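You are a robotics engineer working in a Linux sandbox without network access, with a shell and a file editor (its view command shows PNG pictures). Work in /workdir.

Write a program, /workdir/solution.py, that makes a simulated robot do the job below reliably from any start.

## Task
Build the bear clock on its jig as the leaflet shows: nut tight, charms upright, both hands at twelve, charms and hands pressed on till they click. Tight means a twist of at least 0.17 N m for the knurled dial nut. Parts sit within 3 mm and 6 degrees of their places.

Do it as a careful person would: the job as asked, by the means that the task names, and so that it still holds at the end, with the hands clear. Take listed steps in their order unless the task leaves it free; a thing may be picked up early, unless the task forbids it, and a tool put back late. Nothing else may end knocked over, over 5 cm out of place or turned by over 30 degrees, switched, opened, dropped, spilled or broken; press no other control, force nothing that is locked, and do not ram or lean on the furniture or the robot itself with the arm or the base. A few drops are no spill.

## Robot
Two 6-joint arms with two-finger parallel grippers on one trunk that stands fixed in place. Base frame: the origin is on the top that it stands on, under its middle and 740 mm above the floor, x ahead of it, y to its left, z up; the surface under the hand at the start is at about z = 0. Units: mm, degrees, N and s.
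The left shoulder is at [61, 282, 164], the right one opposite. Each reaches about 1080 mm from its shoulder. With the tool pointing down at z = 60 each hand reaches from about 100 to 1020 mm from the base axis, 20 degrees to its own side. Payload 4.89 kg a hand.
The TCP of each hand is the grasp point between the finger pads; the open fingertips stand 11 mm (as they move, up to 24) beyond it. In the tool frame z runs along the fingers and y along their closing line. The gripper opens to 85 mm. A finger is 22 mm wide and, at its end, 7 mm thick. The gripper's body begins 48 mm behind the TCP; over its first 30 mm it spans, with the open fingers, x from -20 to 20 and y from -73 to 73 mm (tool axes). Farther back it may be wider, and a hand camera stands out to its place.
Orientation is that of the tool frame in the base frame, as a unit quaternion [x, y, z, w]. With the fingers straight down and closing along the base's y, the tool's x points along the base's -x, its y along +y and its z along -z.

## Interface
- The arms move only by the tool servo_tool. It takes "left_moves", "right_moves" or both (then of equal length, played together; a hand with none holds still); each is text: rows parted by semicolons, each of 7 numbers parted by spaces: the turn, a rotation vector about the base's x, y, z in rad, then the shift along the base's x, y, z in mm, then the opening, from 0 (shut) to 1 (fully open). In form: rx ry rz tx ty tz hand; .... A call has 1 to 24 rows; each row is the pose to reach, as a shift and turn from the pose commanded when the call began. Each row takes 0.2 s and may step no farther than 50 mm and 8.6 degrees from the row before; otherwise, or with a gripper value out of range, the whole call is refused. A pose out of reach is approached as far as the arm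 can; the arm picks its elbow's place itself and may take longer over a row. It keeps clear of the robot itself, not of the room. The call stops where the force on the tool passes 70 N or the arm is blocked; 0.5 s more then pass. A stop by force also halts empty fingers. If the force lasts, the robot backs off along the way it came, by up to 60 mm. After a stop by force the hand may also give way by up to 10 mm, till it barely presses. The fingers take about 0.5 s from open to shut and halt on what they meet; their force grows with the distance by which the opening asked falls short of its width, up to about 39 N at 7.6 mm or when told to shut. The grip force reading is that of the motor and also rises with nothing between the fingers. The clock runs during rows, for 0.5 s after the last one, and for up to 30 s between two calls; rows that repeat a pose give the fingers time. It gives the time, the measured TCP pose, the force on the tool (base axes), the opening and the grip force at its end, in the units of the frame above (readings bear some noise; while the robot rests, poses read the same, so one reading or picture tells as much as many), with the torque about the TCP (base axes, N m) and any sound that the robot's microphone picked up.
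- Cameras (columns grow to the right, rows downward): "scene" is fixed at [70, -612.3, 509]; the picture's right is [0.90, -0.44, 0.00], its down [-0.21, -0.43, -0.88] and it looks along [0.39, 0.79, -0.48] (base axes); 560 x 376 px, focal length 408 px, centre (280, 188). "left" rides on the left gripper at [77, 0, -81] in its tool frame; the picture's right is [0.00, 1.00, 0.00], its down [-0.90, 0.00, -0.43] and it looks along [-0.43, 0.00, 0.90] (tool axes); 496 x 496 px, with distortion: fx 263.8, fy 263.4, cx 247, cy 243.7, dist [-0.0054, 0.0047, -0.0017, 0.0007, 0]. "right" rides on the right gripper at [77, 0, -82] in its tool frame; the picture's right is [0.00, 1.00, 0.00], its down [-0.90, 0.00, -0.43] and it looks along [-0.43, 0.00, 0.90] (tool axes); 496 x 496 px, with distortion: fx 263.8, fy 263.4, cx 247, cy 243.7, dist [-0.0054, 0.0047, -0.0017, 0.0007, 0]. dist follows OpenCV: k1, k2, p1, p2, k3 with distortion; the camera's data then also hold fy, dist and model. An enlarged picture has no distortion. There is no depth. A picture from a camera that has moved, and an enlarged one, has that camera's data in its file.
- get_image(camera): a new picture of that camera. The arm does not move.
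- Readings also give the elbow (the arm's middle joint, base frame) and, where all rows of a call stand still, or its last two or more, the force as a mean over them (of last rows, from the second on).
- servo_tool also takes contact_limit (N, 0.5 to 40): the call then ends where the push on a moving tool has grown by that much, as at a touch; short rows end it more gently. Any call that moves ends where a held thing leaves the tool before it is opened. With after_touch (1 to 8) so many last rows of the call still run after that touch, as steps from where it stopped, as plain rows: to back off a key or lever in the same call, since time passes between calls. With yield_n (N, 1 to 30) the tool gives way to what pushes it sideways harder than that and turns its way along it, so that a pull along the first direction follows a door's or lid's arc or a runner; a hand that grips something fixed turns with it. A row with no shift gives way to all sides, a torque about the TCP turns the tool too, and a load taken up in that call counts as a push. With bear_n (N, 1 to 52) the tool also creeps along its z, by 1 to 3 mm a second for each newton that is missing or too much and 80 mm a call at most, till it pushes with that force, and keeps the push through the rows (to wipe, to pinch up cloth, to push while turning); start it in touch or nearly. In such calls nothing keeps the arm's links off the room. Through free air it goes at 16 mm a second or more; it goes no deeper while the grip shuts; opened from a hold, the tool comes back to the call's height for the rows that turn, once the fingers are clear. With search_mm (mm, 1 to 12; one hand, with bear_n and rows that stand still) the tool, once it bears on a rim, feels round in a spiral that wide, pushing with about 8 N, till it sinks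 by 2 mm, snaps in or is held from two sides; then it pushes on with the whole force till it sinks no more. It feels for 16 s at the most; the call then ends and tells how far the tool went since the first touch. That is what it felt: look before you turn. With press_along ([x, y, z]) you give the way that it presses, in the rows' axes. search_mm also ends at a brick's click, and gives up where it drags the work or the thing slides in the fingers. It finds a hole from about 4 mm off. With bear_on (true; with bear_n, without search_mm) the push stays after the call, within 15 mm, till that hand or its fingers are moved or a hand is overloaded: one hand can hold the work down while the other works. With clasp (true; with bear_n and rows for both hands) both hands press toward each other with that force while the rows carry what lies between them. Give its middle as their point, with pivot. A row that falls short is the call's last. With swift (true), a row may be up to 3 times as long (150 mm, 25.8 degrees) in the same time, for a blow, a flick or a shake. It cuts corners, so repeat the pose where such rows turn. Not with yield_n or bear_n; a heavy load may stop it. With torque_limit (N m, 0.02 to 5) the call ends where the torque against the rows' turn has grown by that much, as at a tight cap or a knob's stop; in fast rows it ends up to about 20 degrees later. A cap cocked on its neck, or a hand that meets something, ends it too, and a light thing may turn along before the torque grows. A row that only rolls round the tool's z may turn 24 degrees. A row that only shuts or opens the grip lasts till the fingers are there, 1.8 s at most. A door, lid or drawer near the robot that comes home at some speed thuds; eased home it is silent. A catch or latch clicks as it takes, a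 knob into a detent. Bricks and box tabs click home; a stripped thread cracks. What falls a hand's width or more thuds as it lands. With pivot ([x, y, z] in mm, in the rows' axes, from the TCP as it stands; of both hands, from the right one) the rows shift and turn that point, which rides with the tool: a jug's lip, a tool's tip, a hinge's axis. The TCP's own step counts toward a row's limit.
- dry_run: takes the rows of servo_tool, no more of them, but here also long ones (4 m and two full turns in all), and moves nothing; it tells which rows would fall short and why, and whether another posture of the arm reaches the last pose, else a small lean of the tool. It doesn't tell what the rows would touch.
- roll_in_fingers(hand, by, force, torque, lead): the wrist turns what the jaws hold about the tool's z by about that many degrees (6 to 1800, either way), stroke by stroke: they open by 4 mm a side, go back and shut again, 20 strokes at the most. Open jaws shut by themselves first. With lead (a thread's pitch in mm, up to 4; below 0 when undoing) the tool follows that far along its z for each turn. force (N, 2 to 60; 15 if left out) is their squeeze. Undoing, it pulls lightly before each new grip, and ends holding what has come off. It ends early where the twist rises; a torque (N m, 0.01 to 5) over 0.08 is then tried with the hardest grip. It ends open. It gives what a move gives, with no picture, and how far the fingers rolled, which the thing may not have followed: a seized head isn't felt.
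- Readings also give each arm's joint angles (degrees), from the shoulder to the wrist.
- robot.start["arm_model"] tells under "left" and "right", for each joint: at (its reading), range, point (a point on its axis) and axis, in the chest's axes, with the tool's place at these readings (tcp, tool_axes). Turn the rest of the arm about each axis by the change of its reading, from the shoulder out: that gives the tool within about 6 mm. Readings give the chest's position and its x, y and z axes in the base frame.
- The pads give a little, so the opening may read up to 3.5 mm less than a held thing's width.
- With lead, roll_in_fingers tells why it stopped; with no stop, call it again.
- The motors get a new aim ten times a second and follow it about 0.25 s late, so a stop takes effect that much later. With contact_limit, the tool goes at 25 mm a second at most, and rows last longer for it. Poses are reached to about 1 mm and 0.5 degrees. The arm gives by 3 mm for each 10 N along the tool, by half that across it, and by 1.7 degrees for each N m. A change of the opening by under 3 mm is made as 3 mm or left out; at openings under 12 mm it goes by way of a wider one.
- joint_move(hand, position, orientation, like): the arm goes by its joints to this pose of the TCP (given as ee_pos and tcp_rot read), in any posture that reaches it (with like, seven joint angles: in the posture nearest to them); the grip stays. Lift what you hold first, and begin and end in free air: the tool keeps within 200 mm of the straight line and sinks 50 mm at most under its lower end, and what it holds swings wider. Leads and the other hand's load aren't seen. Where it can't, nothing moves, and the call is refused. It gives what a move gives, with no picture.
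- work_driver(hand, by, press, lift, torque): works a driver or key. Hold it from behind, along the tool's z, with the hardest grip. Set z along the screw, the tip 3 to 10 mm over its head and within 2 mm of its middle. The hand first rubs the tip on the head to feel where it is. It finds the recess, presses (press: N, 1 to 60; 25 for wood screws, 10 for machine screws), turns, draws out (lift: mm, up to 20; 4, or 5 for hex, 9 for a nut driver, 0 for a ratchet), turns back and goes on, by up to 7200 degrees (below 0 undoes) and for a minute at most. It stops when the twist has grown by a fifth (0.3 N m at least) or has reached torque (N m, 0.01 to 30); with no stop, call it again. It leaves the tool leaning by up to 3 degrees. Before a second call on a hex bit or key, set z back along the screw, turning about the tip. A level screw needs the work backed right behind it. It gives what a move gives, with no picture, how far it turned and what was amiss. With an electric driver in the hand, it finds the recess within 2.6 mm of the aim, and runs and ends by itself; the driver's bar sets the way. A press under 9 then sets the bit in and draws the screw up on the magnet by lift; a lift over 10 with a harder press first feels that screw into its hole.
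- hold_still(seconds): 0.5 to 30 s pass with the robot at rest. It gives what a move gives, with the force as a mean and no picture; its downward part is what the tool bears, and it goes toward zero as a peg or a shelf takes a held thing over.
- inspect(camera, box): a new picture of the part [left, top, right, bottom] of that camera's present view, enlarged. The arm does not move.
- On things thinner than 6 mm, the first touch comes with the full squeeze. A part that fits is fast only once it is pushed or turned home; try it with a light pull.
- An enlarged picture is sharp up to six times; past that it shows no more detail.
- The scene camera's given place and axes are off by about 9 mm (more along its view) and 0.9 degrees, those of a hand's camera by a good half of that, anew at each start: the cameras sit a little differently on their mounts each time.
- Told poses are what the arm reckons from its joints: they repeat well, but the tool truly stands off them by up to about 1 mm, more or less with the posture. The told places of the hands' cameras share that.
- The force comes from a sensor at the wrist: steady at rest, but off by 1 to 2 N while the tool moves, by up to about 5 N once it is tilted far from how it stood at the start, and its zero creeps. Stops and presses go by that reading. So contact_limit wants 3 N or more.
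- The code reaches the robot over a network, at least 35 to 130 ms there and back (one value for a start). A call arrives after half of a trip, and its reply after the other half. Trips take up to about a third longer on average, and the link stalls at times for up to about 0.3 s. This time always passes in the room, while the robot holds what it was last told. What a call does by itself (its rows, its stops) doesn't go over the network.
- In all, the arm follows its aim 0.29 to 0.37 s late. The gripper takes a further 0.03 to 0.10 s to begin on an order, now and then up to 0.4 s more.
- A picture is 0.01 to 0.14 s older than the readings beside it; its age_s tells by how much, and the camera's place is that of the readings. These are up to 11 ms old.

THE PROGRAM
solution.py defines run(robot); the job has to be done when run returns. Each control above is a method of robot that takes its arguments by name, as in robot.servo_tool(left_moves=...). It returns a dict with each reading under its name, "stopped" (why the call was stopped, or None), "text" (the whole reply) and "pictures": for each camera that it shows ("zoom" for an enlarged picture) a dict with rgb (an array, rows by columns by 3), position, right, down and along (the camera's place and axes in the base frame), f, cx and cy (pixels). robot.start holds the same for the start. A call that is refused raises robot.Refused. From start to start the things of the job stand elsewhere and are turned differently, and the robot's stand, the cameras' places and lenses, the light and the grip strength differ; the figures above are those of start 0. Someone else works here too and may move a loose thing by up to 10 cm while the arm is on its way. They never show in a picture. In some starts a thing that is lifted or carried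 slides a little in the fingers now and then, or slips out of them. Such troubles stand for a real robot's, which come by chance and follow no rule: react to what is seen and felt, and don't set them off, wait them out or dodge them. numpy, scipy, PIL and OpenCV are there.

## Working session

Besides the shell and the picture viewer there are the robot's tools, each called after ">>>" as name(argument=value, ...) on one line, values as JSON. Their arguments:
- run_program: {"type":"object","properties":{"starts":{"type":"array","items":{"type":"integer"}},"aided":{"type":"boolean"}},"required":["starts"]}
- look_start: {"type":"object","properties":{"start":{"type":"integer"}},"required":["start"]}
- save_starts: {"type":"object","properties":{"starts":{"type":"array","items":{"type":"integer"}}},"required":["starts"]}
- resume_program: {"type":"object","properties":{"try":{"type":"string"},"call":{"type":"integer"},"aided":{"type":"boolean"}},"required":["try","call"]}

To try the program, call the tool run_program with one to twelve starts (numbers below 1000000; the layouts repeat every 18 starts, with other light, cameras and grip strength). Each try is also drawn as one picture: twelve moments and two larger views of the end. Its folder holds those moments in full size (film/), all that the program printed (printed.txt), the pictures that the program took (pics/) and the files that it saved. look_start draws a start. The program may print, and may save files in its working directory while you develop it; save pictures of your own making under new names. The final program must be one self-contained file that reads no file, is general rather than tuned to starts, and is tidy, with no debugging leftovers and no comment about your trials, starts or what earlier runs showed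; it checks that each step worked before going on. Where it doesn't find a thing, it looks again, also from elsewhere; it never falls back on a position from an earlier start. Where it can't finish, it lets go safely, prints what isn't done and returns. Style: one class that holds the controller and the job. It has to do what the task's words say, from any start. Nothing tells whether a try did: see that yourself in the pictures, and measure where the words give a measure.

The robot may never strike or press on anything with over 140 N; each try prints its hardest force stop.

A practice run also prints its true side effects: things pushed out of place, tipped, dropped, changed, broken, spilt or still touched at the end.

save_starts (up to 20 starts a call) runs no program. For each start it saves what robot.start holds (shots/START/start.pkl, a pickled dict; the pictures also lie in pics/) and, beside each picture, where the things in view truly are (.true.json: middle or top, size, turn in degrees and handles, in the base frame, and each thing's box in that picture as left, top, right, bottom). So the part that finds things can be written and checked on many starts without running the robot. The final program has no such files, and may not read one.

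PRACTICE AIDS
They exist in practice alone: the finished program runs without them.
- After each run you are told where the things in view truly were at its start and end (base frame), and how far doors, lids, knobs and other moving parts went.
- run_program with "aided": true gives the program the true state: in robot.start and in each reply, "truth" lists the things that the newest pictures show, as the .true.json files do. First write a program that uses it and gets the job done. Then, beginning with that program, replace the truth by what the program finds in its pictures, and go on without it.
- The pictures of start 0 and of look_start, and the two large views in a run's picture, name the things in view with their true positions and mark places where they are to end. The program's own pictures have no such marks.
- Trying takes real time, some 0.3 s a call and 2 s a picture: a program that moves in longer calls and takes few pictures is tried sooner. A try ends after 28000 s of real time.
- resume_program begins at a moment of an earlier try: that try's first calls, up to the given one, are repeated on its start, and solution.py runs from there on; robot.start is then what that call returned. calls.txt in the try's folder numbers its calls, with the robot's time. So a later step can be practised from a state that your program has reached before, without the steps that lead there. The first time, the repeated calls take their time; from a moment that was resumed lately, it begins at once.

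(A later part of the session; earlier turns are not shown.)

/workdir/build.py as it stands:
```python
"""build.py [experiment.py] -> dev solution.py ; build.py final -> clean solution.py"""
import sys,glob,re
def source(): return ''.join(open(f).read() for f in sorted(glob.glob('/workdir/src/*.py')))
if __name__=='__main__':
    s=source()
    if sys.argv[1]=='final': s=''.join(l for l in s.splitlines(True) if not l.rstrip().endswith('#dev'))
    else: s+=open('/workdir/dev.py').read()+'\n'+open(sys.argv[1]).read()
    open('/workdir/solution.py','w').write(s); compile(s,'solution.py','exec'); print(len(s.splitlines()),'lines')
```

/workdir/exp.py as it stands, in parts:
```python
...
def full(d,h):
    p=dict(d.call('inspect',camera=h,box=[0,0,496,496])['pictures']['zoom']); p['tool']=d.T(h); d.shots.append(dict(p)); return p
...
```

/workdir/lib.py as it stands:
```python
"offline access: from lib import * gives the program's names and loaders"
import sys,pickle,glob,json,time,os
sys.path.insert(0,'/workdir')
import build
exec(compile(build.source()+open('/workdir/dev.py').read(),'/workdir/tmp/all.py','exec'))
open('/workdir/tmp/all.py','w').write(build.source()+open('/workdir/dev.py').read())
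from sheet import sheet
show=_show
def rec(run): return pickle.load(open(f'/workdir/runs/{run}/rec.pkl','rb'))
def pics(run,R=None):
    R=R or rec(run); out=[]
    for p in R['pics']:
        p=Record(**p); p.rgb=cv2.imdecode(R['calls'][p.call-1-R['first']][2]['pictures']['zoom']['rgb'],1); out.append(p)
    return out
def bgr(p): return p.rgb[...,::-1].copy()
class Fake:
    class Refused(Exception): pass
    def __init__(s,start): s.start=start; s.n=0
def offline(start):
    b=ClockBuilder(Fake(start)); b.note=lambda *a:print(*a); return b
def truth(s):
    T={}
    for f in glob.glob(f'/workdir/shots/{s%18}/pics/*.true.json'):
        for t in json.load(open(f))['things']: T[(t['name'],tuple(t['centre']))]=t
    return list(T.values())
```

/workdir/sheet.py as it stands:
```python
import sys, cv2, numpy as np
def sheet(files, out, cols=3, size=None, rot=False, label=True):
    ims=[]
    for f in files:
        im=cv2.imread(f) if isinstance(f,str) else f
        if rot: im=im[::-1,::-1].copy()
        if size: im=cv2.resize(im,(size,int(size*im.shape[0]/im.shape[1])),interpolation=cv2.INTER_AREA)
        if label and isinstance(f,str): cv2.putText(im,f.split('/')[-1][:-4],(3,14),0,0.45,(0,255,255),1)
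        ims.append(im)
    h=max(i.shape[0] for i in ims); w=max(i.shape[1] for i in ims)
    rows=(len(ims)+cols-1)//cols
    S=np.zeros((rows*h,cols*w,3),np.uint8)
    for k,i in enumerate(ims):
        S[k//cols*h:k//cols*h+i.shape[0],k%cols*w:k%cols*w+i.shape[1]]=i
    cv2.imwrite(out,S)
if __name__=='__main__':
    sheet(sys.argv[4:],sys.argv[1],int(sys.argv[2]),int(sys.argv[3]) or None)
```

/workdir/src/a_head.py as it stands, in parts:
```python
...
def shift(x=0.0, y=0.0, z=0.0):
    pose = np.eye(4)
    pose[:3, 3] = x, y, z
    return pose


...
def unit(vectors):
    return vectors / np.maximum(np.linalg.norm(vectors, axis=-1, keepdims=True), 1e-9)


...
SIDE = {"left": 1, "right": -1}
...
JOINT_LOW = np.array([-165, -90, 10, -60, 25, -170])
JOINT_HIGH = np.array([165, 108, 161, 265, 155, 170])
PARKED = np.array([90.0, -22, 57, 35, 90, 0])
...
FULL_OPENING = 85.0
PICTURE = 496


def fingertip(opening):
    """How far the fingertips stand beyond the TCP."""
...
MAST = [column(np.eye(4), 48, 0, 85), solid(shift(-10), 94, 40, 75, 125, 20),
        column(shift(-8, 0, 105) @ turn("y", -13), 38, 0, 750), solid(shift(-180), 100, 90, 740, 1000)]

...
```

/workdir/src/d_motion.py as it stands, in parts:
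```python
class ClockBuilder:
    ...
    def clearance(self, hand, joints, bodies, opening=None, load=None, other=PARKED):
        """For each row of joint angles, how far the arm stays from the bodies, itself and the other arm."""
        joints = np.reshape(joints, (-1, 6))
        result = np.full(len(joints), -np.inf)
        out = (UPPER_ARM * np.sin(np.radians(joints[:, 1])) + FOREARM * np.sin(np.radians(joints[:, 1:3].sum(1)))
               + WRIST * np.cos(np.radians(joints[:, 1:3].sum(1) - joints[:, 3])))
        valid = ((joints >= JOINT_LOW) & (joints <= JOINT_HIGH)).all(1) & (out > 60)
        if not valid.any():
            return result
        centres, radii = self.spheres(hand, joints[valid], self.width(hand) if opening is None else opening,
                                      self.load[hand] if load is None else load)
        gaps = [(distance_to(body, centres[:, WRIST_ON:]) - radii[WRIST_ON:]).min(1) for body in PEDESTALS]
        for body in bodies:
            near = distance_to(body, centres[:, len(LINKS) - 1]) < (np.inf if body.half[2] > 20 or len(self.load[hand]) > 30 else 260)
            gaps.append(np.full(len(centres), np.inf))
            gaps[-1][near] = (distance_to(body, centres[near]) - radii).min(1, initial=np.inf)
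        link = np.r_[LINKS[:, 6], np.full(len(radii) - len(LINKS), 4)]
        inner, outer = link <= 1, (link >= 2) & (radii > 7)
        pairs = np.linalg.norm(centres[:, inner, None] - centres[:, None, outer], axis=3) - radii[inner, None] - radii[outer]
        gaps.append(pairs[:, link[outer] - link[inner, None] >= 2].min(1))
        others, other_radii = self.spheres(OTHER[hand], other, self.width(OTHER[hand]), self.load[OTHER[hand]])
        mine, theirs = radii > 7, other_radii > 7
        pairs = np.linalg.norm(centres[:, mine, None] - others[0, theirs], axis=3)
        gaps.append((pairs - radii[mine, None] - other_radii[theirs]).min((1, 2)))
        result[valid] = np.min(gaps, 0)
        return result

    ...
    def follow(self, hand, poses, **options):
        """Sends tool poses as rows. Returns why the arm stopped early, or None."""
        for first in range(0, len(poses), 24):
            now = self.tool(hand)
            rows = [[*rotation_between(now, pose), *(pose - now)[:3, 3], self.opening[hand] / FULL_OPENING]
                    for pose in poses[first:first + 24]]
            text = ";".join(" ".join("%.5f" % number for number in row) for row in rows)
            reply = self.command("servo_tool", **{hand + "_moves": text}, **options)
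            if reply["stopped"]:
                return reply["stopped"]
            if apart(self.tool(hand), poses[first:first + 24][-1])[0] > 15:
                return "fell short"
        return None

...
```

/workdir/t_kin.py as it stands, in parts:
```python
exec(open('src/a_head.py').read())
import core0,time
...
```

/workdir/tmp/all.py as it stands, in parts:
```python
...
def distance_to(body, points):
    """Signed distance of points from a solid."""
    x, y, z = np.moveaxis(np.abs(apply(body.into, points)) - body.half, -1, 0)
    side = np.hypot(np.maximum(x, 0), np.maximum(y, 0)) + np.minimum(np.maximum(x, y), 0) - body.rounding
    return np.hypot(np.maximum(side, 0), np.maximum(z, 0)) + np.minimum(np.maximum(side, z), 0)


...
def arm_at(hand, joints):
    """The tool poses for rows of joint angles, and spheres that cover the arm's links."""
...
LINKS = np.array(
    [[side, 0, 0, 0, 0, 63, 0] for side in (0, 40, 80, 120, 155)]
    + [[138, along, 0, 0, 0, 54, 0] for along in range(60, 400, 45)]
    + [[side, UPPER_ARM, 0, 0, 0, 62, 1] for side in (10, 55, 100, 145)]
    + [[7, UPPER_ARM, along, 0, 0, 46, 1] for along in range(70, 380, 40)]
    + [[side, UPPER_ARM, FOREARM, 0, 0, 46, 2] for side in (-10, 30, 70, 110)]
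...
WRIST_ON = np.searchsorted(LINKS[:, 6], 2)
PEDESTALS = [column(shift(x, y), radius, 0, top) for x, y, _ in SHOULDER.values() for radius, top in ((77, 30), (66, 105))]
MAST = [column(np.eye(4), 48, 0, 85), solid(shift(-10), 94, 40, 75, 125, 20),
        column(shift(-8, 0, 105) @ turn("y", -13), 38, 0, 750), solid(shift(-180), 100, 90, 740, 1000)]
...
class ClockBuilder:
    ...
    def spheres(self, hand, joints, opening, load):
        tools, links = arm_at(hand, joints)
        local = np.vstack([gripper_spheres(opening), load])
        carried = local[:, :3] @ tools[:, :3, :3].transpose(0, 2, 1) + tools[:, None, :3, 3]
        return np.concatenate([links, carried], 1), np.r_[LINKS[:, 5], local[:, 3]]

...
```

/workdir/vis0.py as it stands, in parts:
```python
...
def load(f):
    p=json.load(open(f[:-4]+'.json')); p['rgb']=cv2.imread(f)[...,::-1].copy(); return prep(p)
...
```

```bash
cd /workdir; cat > t_dry.py <<'E'
from lib import *
import re
D=pickle.load(open('runs/017_start1/dry.pkl','rb'))
b=offline(rec('017_start1')['start'])
def parts(h,q):
    c,r=b.spheres(h,q,40,np.zeros((0,4))); c=c[0]
    link=np.r_[LINKS[:,6],np.full(len(r)-len(LINKS),4)]; link[-3:]=5; link[5:13]=0.5
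    o={}
    for k,B in zip(('ped','ped','ped','ped','mbase','mbrk','pole','head'),PEDESTALS+MAST):
        d=distance_to(B,c)-r
        if k=='ped': d[:WRIST_ON]=999
        o[k+str(link[d.argmin()])]=min(d.min(),o.get(k+str(link[d.argmin()]),999))
    d=np.linalg.norm(c[:,None]-c,axis=2)-r[:,None]-r
    for i,j in product((0,.5,1,2),(2,3,4,5)):
        if j-i>=2: o[f'{i}-{j}']=d[link==i][:,link==j].min()
    k=min(o,key=o.get); return k,o[k]
from collections import defaultdict
ok=defaultdict(list); bad=defaultdict(list); why=defaultdict(int)
for h,Q,C,t in D:
    m=re.search(r'fall short.*?rows? (\d+)',t)
    if not m:
        k,v=parts(h,Q[-1]); ok[k].append(v)
    else:
        i=int(m.group(1))-1; k,v=parts(h,Q[i]); bad[k].append(v); why[re.sub(r'[\d.,]+','',t[t.find('('):])[:60]]+=1
        if i>0: k,v=parts(h,Q[i-1]); ok[k].append(v)
for k in sorted(set(ok)|set(bad)): print(k,'ok',np.sort(ok[k])[:6].round(),len(ok[k]),'bad',np.sort(bad[k])[-6:].round(),len(bad[k]))
print(dict(why)); print([t for *_,t in D if 'fall short' in t][0][:600])
print(parts('left',np.array([-59.1, -46.2, 132.7, 67.0, 77.6, -134.0])))
E
python3 t_dry.py
```

```text
0-2 ok [30. 31. 39. 40. 42. 43.] 16 bad [32. 33. 34. 34. 34. 35.] 18
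0-4 ok [ 7.  8.  8.  9. 10. 11.] 100 bad [27. 41. 56. 56. 59. 64.] 77
0-5 ok [-8. -3.  2.  2.  3.  4.] 51 bad [ 6.  7.  8. 10. 10. 13.] 21
1-5 ok [15.] 1 bad [] 0
2-5 ok [-1. 21. 37. 58. 66. 67.] 40 bad [74. 74. 74. 74. 74. 76.] 26
mbase4.0 ok [10.] 1 bad [] 0
mbrk2.0 ok [-1. 10.] 2 bad [-16.] 1
mbrk3.0 ok [-14.  14.  16.  17.  67.  68.] 6 bad [49. 49. 72.] 3
mbrk4.0 ok [-25. -25. -25. -24. -22. -18.] 94 bad [29. 42. 49. 53. 59. 72.] 16
mbrk5.0 ok [-24. -13. -11. -10.  -7.   3.] 18 bad [] 0
ped4.0 ok [ 9. 16. 22. 25. 28. 32.] 14 bad [18. 27. 29. 33. 49. 75.] 8
ped5.0 ok [16. 29. 44. 46. 47. 51.] 7 bad [23. 27. 36.] 3
pole1.0 ok [-19. -13. -12. -10.  -7.  -1.] 45 bad [27. 33. 36. 40. 45. 47.] 17
pole2.0 ok [-21. -19. -18. -17. -17. -14.] 50 bad [-19. -17. -16.  34.  49.  72.] 7
pole3.0 ok [-20. -10. -10.  -9.  -8.  -7.] 16 bad [-24.  15.  42.  47.] 4
pole4.0 ok [-22. -17. -16. -15.  -9.  -9.] 26 bad [-24. -23. -21.   4.  58.  69.] 6
pole5.0 ok [-25. -25. -24. -22. -19. -16.] 33 bad [-1. 15.] 2
{"(row : the arm would meet the robot's body; short by  mm and": 140, '(row : the arm would meet the other arm; short by  mm and  d': 16, '(row : joint  at its end ( is at the shoulder); short by  mm': 53}
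left hand would fall short: row 23, 24 (row 23: the arm would meet the robot's body; short by 17.0 mm and 0.0 degrees; no clear posture reaches the last pose from here; it does with the tool turned by [-15.0, -1.0, 0.0] degrees about the base axes)
('0-4', np.float64(22.427828088067244))
```

```bash
cd /workdir; sed -i '/^from collections/,$d' t_dry.py; cat > t_dry2.py <<'E'
exec(open('t_dry.py').read())
n=0
for h,Q,C,t in D:
    m=re.search(r'fall short.*?rows? (\d+)',t)
    if m:
        i=int(m.group(1))-1; k,v=parts(h,Q[i])
        if 'joint' in t[t.find('('):][:30]:
            n+=1
            if n<7: print('J',h,i,Q[i].round(),t[t.find('('):][:70])
        elif v>12 and h=='left': print(h,i,k,round(v),Q[i].round(),arm_at(h,Q[i])[0][0,:3,3].round(),re.search(r'meet (.*?) deg',t).group(1)[4:].replace('short by','').replace('robot\'s',''))
E
python3 t_dry2.py | head -60
```

```text
left 22 0-4 13 [-112.  -56.  146.   87.   92. -108.] [130. 583. 154.]  body;  17.0 mm and 0.0
left 22 ped4.0 27 [  75.   38.   80.  110.   89. -111.] [ 104. -266.   63.] other arm;  14.0 mm and 135.0
J left 19 [  64.  -23.  139.  126.   96. -119.] (row 20: joint 6 at its end (1 is at the shoulder); short by 4.0 mm an
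left 23 0-4 17 [ 57. -55. 146.  87.  90.  95.] [ 18. 238. 156.]  body;  12.0 mm and 1.0
left 23 0-4 23 [-145.  -41.  140.   77.   89.   25.] [ 46. 596. 164.]  body;  3.0 mm and 1.0
left 22 0-4 19 [-35. -41. 159. 110.  84.  73.] [265. 367.  53.]  body;  10.0 mm and 3.0
J left 18 [-61. -28. 148. 146.  86. 121.] (row 19: joint 6 at its end (1 is at the shoulder); short by 4.0 mm an
J left 20 [  73.   -6.  152.  166.  105. -116.] (row 21: joint 6 at its end (1 is at the shoulder); short by 4.0 mm an
left 23 pole1.0 47 [ 77.  39.  70.  95. 111. 133.] [ 174. -258.  126.] other arm;  8.0 mm and 1.0
left 23 ped4.0 75 [ 78.  31.  79. 106.  83. 169.] [  44. -271.  145.] other arm;  15.0 mm and 2.0
J left 19 [  59.    7.  138.  165.  105. -130.] (row 20: joint 6 at its end (1 is at the shoulder); short by 4.0 mm an
J left 23 [  68.  -14.  142.  125.   93. -114.] (row 24: joint 6 at its end (1 is at the shoulder); short by 5.0 mm an
J left 20 [  68.    2.  110.  121.   91. -116.] (row 21: joint 6 at its end (1 is at the shoulder); short by 6.0 mm an
left 19 0-4 14 [  36.  -58.  145.   85.   94. -101.] [ 90. 253. 167.]  body;  14.0 mm and 6.0
left 23 ped4.0 16 [ 77.  34.  91. 135.  86.  52.] [  65. -295.   74.] other arm;  26.0 mm and 1.0
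left 19 pole1.0 36 [-41. -41. 134.  82.  98. 142.] [250. 454. 211.]  body;  9.0 mm and 222.0
left 21 0-4 16 [ 63. -50. 146.  86.  99. -57.] [ 30. 266. 145.]  body;  11.0 mm and 3.0
left 22 0-4 13 [-14. -59. 154. 101.  88.  91.] [240. 316. 117.]  body;  15.0 mm and 5.0
left 22 0-4 16 [-11. -57. 152.  97.  76.  92.] [237. 258. 131.]  body;  3.0 mm and 1.0
left 21 0-4 20 [  5. -48. 141.  78.  88.  40.] [160. 268. 171.]  body;  10.0 mm and 1.0
left 20 0-4 14 [ 33. -63. 149.  92.  88.  57.] [ 95. 226. 150.]  body;  12.0 mm and 1.0
left 23 0-2 34 [ 69. -29. 160. 124. 101. -63.] [ 37. 235.  33.]  body;  8.0 mm and 2.0
left 20 0-4 17 [-35. -48. 145.  80. 122. -47.] [156. 480. 180.]  body;  6.0 mm and 1.0
left 21 0-4 23 [-98. -46. 141.  78.  87.  20.] [191. 551. 166.]  body;  5.0 mm and 2.0
left 23 ped4.0 49 [ 77.  32.  88. 132.  96. 116.] [ 118. -297.  108.] other arm;  15.0 mm and 1.0
left 23 0-2 32 [-57. -31. 159. 159.  88. -26.] [341. 593. 128.]  body;  4.0 mm and 1.0
left 23 0-4 15 [ -77.  -37.  151.   92.   84. -141.] [238. 486.  83.]  body;  14.0 mm and 4.0
left 22 0-4 22 [-107.  -62.  132.   46.   69. -142.] [275. 475. 252.]  body;  11.0 mm and 4.0
left 23 0-4 15 [ 60. -46. 151.  93.  93. 135.] [ 17. 256. 100.]  body;  20.0 mm and 3.0
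left 23 ped4.0 29 [ 73.  34.  85. 114.  66.  81.] [  27. -283.  103.] other arm;  19.0 mm and 1.0
left 23 0-2 22 [ 23. -21. 161. 176.  67. 152.] [257.  85. 143.]  body;  10.0 mm and 4.0
left 23 0-2 35 [ 45. -43. 159. 146.  84. 170.] [136. 118. 141.]  body;  4.0 mm and 1.0
left 20 0-4 14 [-119.  -57.  144.   80.   78.   25.] [172. 602. 167.]  body;  13.0 mm and 5.0
left 23 0-2 28 [ 21. -39. 160. 143.  82.  10.] [231. 174. 105.]  body;  9.0 mm and 1.0
left 19 0-4 16 [-116.  -41.  134.   66.  108. -133.] [ 69. 532. 215.]  body;  9.0 mm and 2.0
left 22 0-4 17 [ 21. -39. 147.  85.  96. 149.] [121. 282. 114.]  body;  17.0 mm and 6.0
left 21 0-4 17 [ 36. -53. 131.  57. 115. -58.] [ 91. 360. 259.]  body;  14.0 mm and 5.0
left 23 pole5.0 15 [ 63. -25. 160. 152.  78. 167.] [ 12. 104.  73.]  body;  12.0 mm and 3.0
left 21 0-4 14 [ -20.  -50.  155.   97.   96. -147.] [207. 357.  81.]  body;  16.0 mm and 5.0
left 21 0-4 14 [ -32.  -57.  132.   65.   86. -134.] [206. 336. 240.]  body;  7.0 mm and 3.0
left 23 0-2 32 [ -70.  -37.  160.  142.   91. -145.] [267. 607.  93.]  body;  8.0 mm and 2.0
left 21 0-4 13 [ 22. -62. 133.  66.  99. -79.] [ 93. 304. 245.]  body;  4.0 mm and 1.0
left 23 0-4 20 [-144.  -43.  141.   78.   88. -155.] [ 56. 597. 157.]  body;  14.0 mm and 2.0
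left 22 mbrk4.0 16 [  57.  -22.  142.  115.   74. -128.] [ 35.  90. 123.]  body;  8.0 mm and 143.0
left 19 0-4 14 [  5. -48. 149.  93.  94. 105.] [181. 292. 119.]  body;  10.0 mm and 3.0
left 23 0-2 34 [-121.  -20.  160.  109.   49.   39.] [262. 654.  55.]  body;  6.0 mm and 3.0
left 23 0-2 27 [-61. -45. 161. 129. 102.  57.] [235. 556.  87.]  body;  16.0 mm and 4.0
left 21 0-4 18 [ -13.  -59.  146.   84.   86. -152.] [206. 299. 160.]  body;  4.0 mm and 2.0
left 23 0-4 12 [  7. -55. 132.  63.  91. 167.] [116. 284. 239.]  body;  9.0 mm and 5.0
left 22 0-4 13 [ -31.  -54.  151.   95.   80. -111.] [266. 340. 121.]  body;  11.0 mm and 3.0
left 19 0-4 19 [ 39. -52. 149.  91.  96. 131.] [ 94. 256. 130.]  body;  12.0 mm and 3.0
left 23 0-2 27 [-27.   2. 160. 185.  81. -25.] [424. 414.  35.]  body;  4.0 mm and 0.0
left 21 ped5.0 23 [ 79.  39.  73.  97. 108. 137.] [ 128. -248.   98.] other arm;  35.0 mm and 3.0
left 20 0-4 56 [-92. -43. 139.  84. 112.  92.] [ 97. 572. 192.]  body;  14.0 mm and 242.0
left 21 0-4 17 [-107.  -59.  134.   70.   82.   42.] [195. 555. 235.]  body;  3.0 mm and 2.0
left 23 pole1.0 26 [72. 49. 51. 69. 75. 53.] [  81. -279.  120.] other arm;  28.0 mm and 1.0
left 23 0-2 34 [ -28.  -38.  159.  138.  100. -125.] [313. 450.  96.]  body;  5.0 mm and 1.0
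```

```bash
cd /workdir; python3 - <<'E'
s=open('src/d_motion.py').read()
s=s.replace("gaps.append(pairs[:, link[outer] - link[inner, None] >= 2].min(1))","gaps.append(pairs[:, link[outer] - link[inner, None] >= 2].min(1) - SELF_MARGIN)")
s=s.replace("gaps.append((pairs - radii[mine, None] - other_radii[theirs]).min((1, 2)))","gaps.append((pairs - radii[mine, None] - other_radii[theirs]).min((1, 2)) - SELF_MARGIN)")
s=s.replace("range(0, len(poses), 24)","range(0, len(poses), ROWS)").replace("first:first + 24]","first:first + ROWS]")
open('src/d_motion.py','w').write(s)
s=open('src/a_head.py').read()
s=s.replace("JOINT_HIGH = np.array([165, 108, 161,","JOINT_HIGH = np.array([165, 108, 158,").replace("PICTURE = 496\n","PICTURE = 496\nROWS = 22\nSELF_MARGIN = 22.0\n").replace('-13), 38, 0, 750)','-13), 28, 0, 750)')
open('src/a_head.py','w').write(s)
E
cat > src/c_vision.py <<'E'


# ---------------------------------------------------------------------------- pictures

def camera_pose(shown):
    left, _, right = np.linalg.svd(np.array([shown["right"], shown["down"], shown["along"]], float).T)
    pose = shift(*shown["position"])
    pose[:3, :3] = left @ right
    return pose


def project(picture, points, camera=None):
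    camera = picture.camera if camera is None else camera
    seen = (np.asarray(points) - camera[:3, 3]) @ camera[:3, :3]
    return seen[..., :2] / np.maximum(seen[..., 2:], 1e-3) * picture.focal + picture.centre


def rays(picture, pixels):
    pixels = (np.asarray(pixels, float) - picture.centre) / picture.focal
    return unit(np.concatenate([pixels, np.ones_like(pixels[..., :1])], -1) @ picture.camera[:3, :3].T)


def on_plane(picture, pixels, height):
    lines, eye = rays(picture, pixels), picture.camera[:3, 3]
    return eye + lines * (height - eye[2]) / np.minimum(lines[..., 2:], -1e-3)


def log_colours(rgb, blur=0.8):
    """Per pixel: log of red over green, log of green over blue, and log of the brightness."""
    smooth = cv2.GaussianBlur(np.asarray(rgb, np.float32), (0, 0), blur) + 4
    red, green, blue = np.moveaxis(np.log(smooth), 2, 0)
    return np.dstack([red - green, green - blue, np.log(smooth.mean(2))])


def table_tint(images):
    """The commonest wooden hue in the images: the table, against which colours are judged."""
    hues = np.vstack([log_colours(rgb)[::4, ::4, :2].reshape(-1, 2) for rgb in images])
    tint = np.array([0.25, 0.27])
    for radius in (0.2, 0.12, 0.08, 0.05, 0.05):
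        near = np.linalg.norm(hues - tint, axis=1) < radius
        tint = hues[near].mean(0) if near.any() else tint
    return tint


def colours(picture):
    """Redness, yellowness and brightness, all zero on the bare table."""
    logs = log_colours(picture.rgb) - np.r_[picture.tint, 0].astype(np.float32)
    table = np.hypot(logs[..., 0], logs[..., 1]) < 0.08
    logs[..., 2] -= np.median(logs[..., 2][table]) if table.mean() > 0.03 else 4.8
    return logs


def ramp(values, zero, one):
    return np.clip((values - zero) / (one - zero), 0, 1)


def part_solids(part):
    return []
E
cat > t_mos.py <<'E'
from lib import *
def load(s):
    P=pics(f'016_start{s}')
    for h in SIDE:
        t=table_tint([p.rgb for p in P if p.hand==h])
        for p in P:
            if p.hand==h: p.tint=t
    return P
if __name__=='__main__':
    ims=[]
    for s,i in ((0,0),(6,5),(3,1),(15,3),(5,6)):
        p=load(s)[i]; c=colours(p)
        ims.append(bgr(p))
        for v in (c[...,0]*300+128,c[...,1]*300+128,(c[...,1]-c[...,0])*400+128,c[...,2]*120+128):
            ims.append(cv2.applyColorMap(np.clip(v,0,255).astype(np.uint8),cv2.COLORMAP_TURBO))
    sheet(ims,'tmp/a.png',5,330)
E
python3 t_mos.py
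```

```text
(no output)
```

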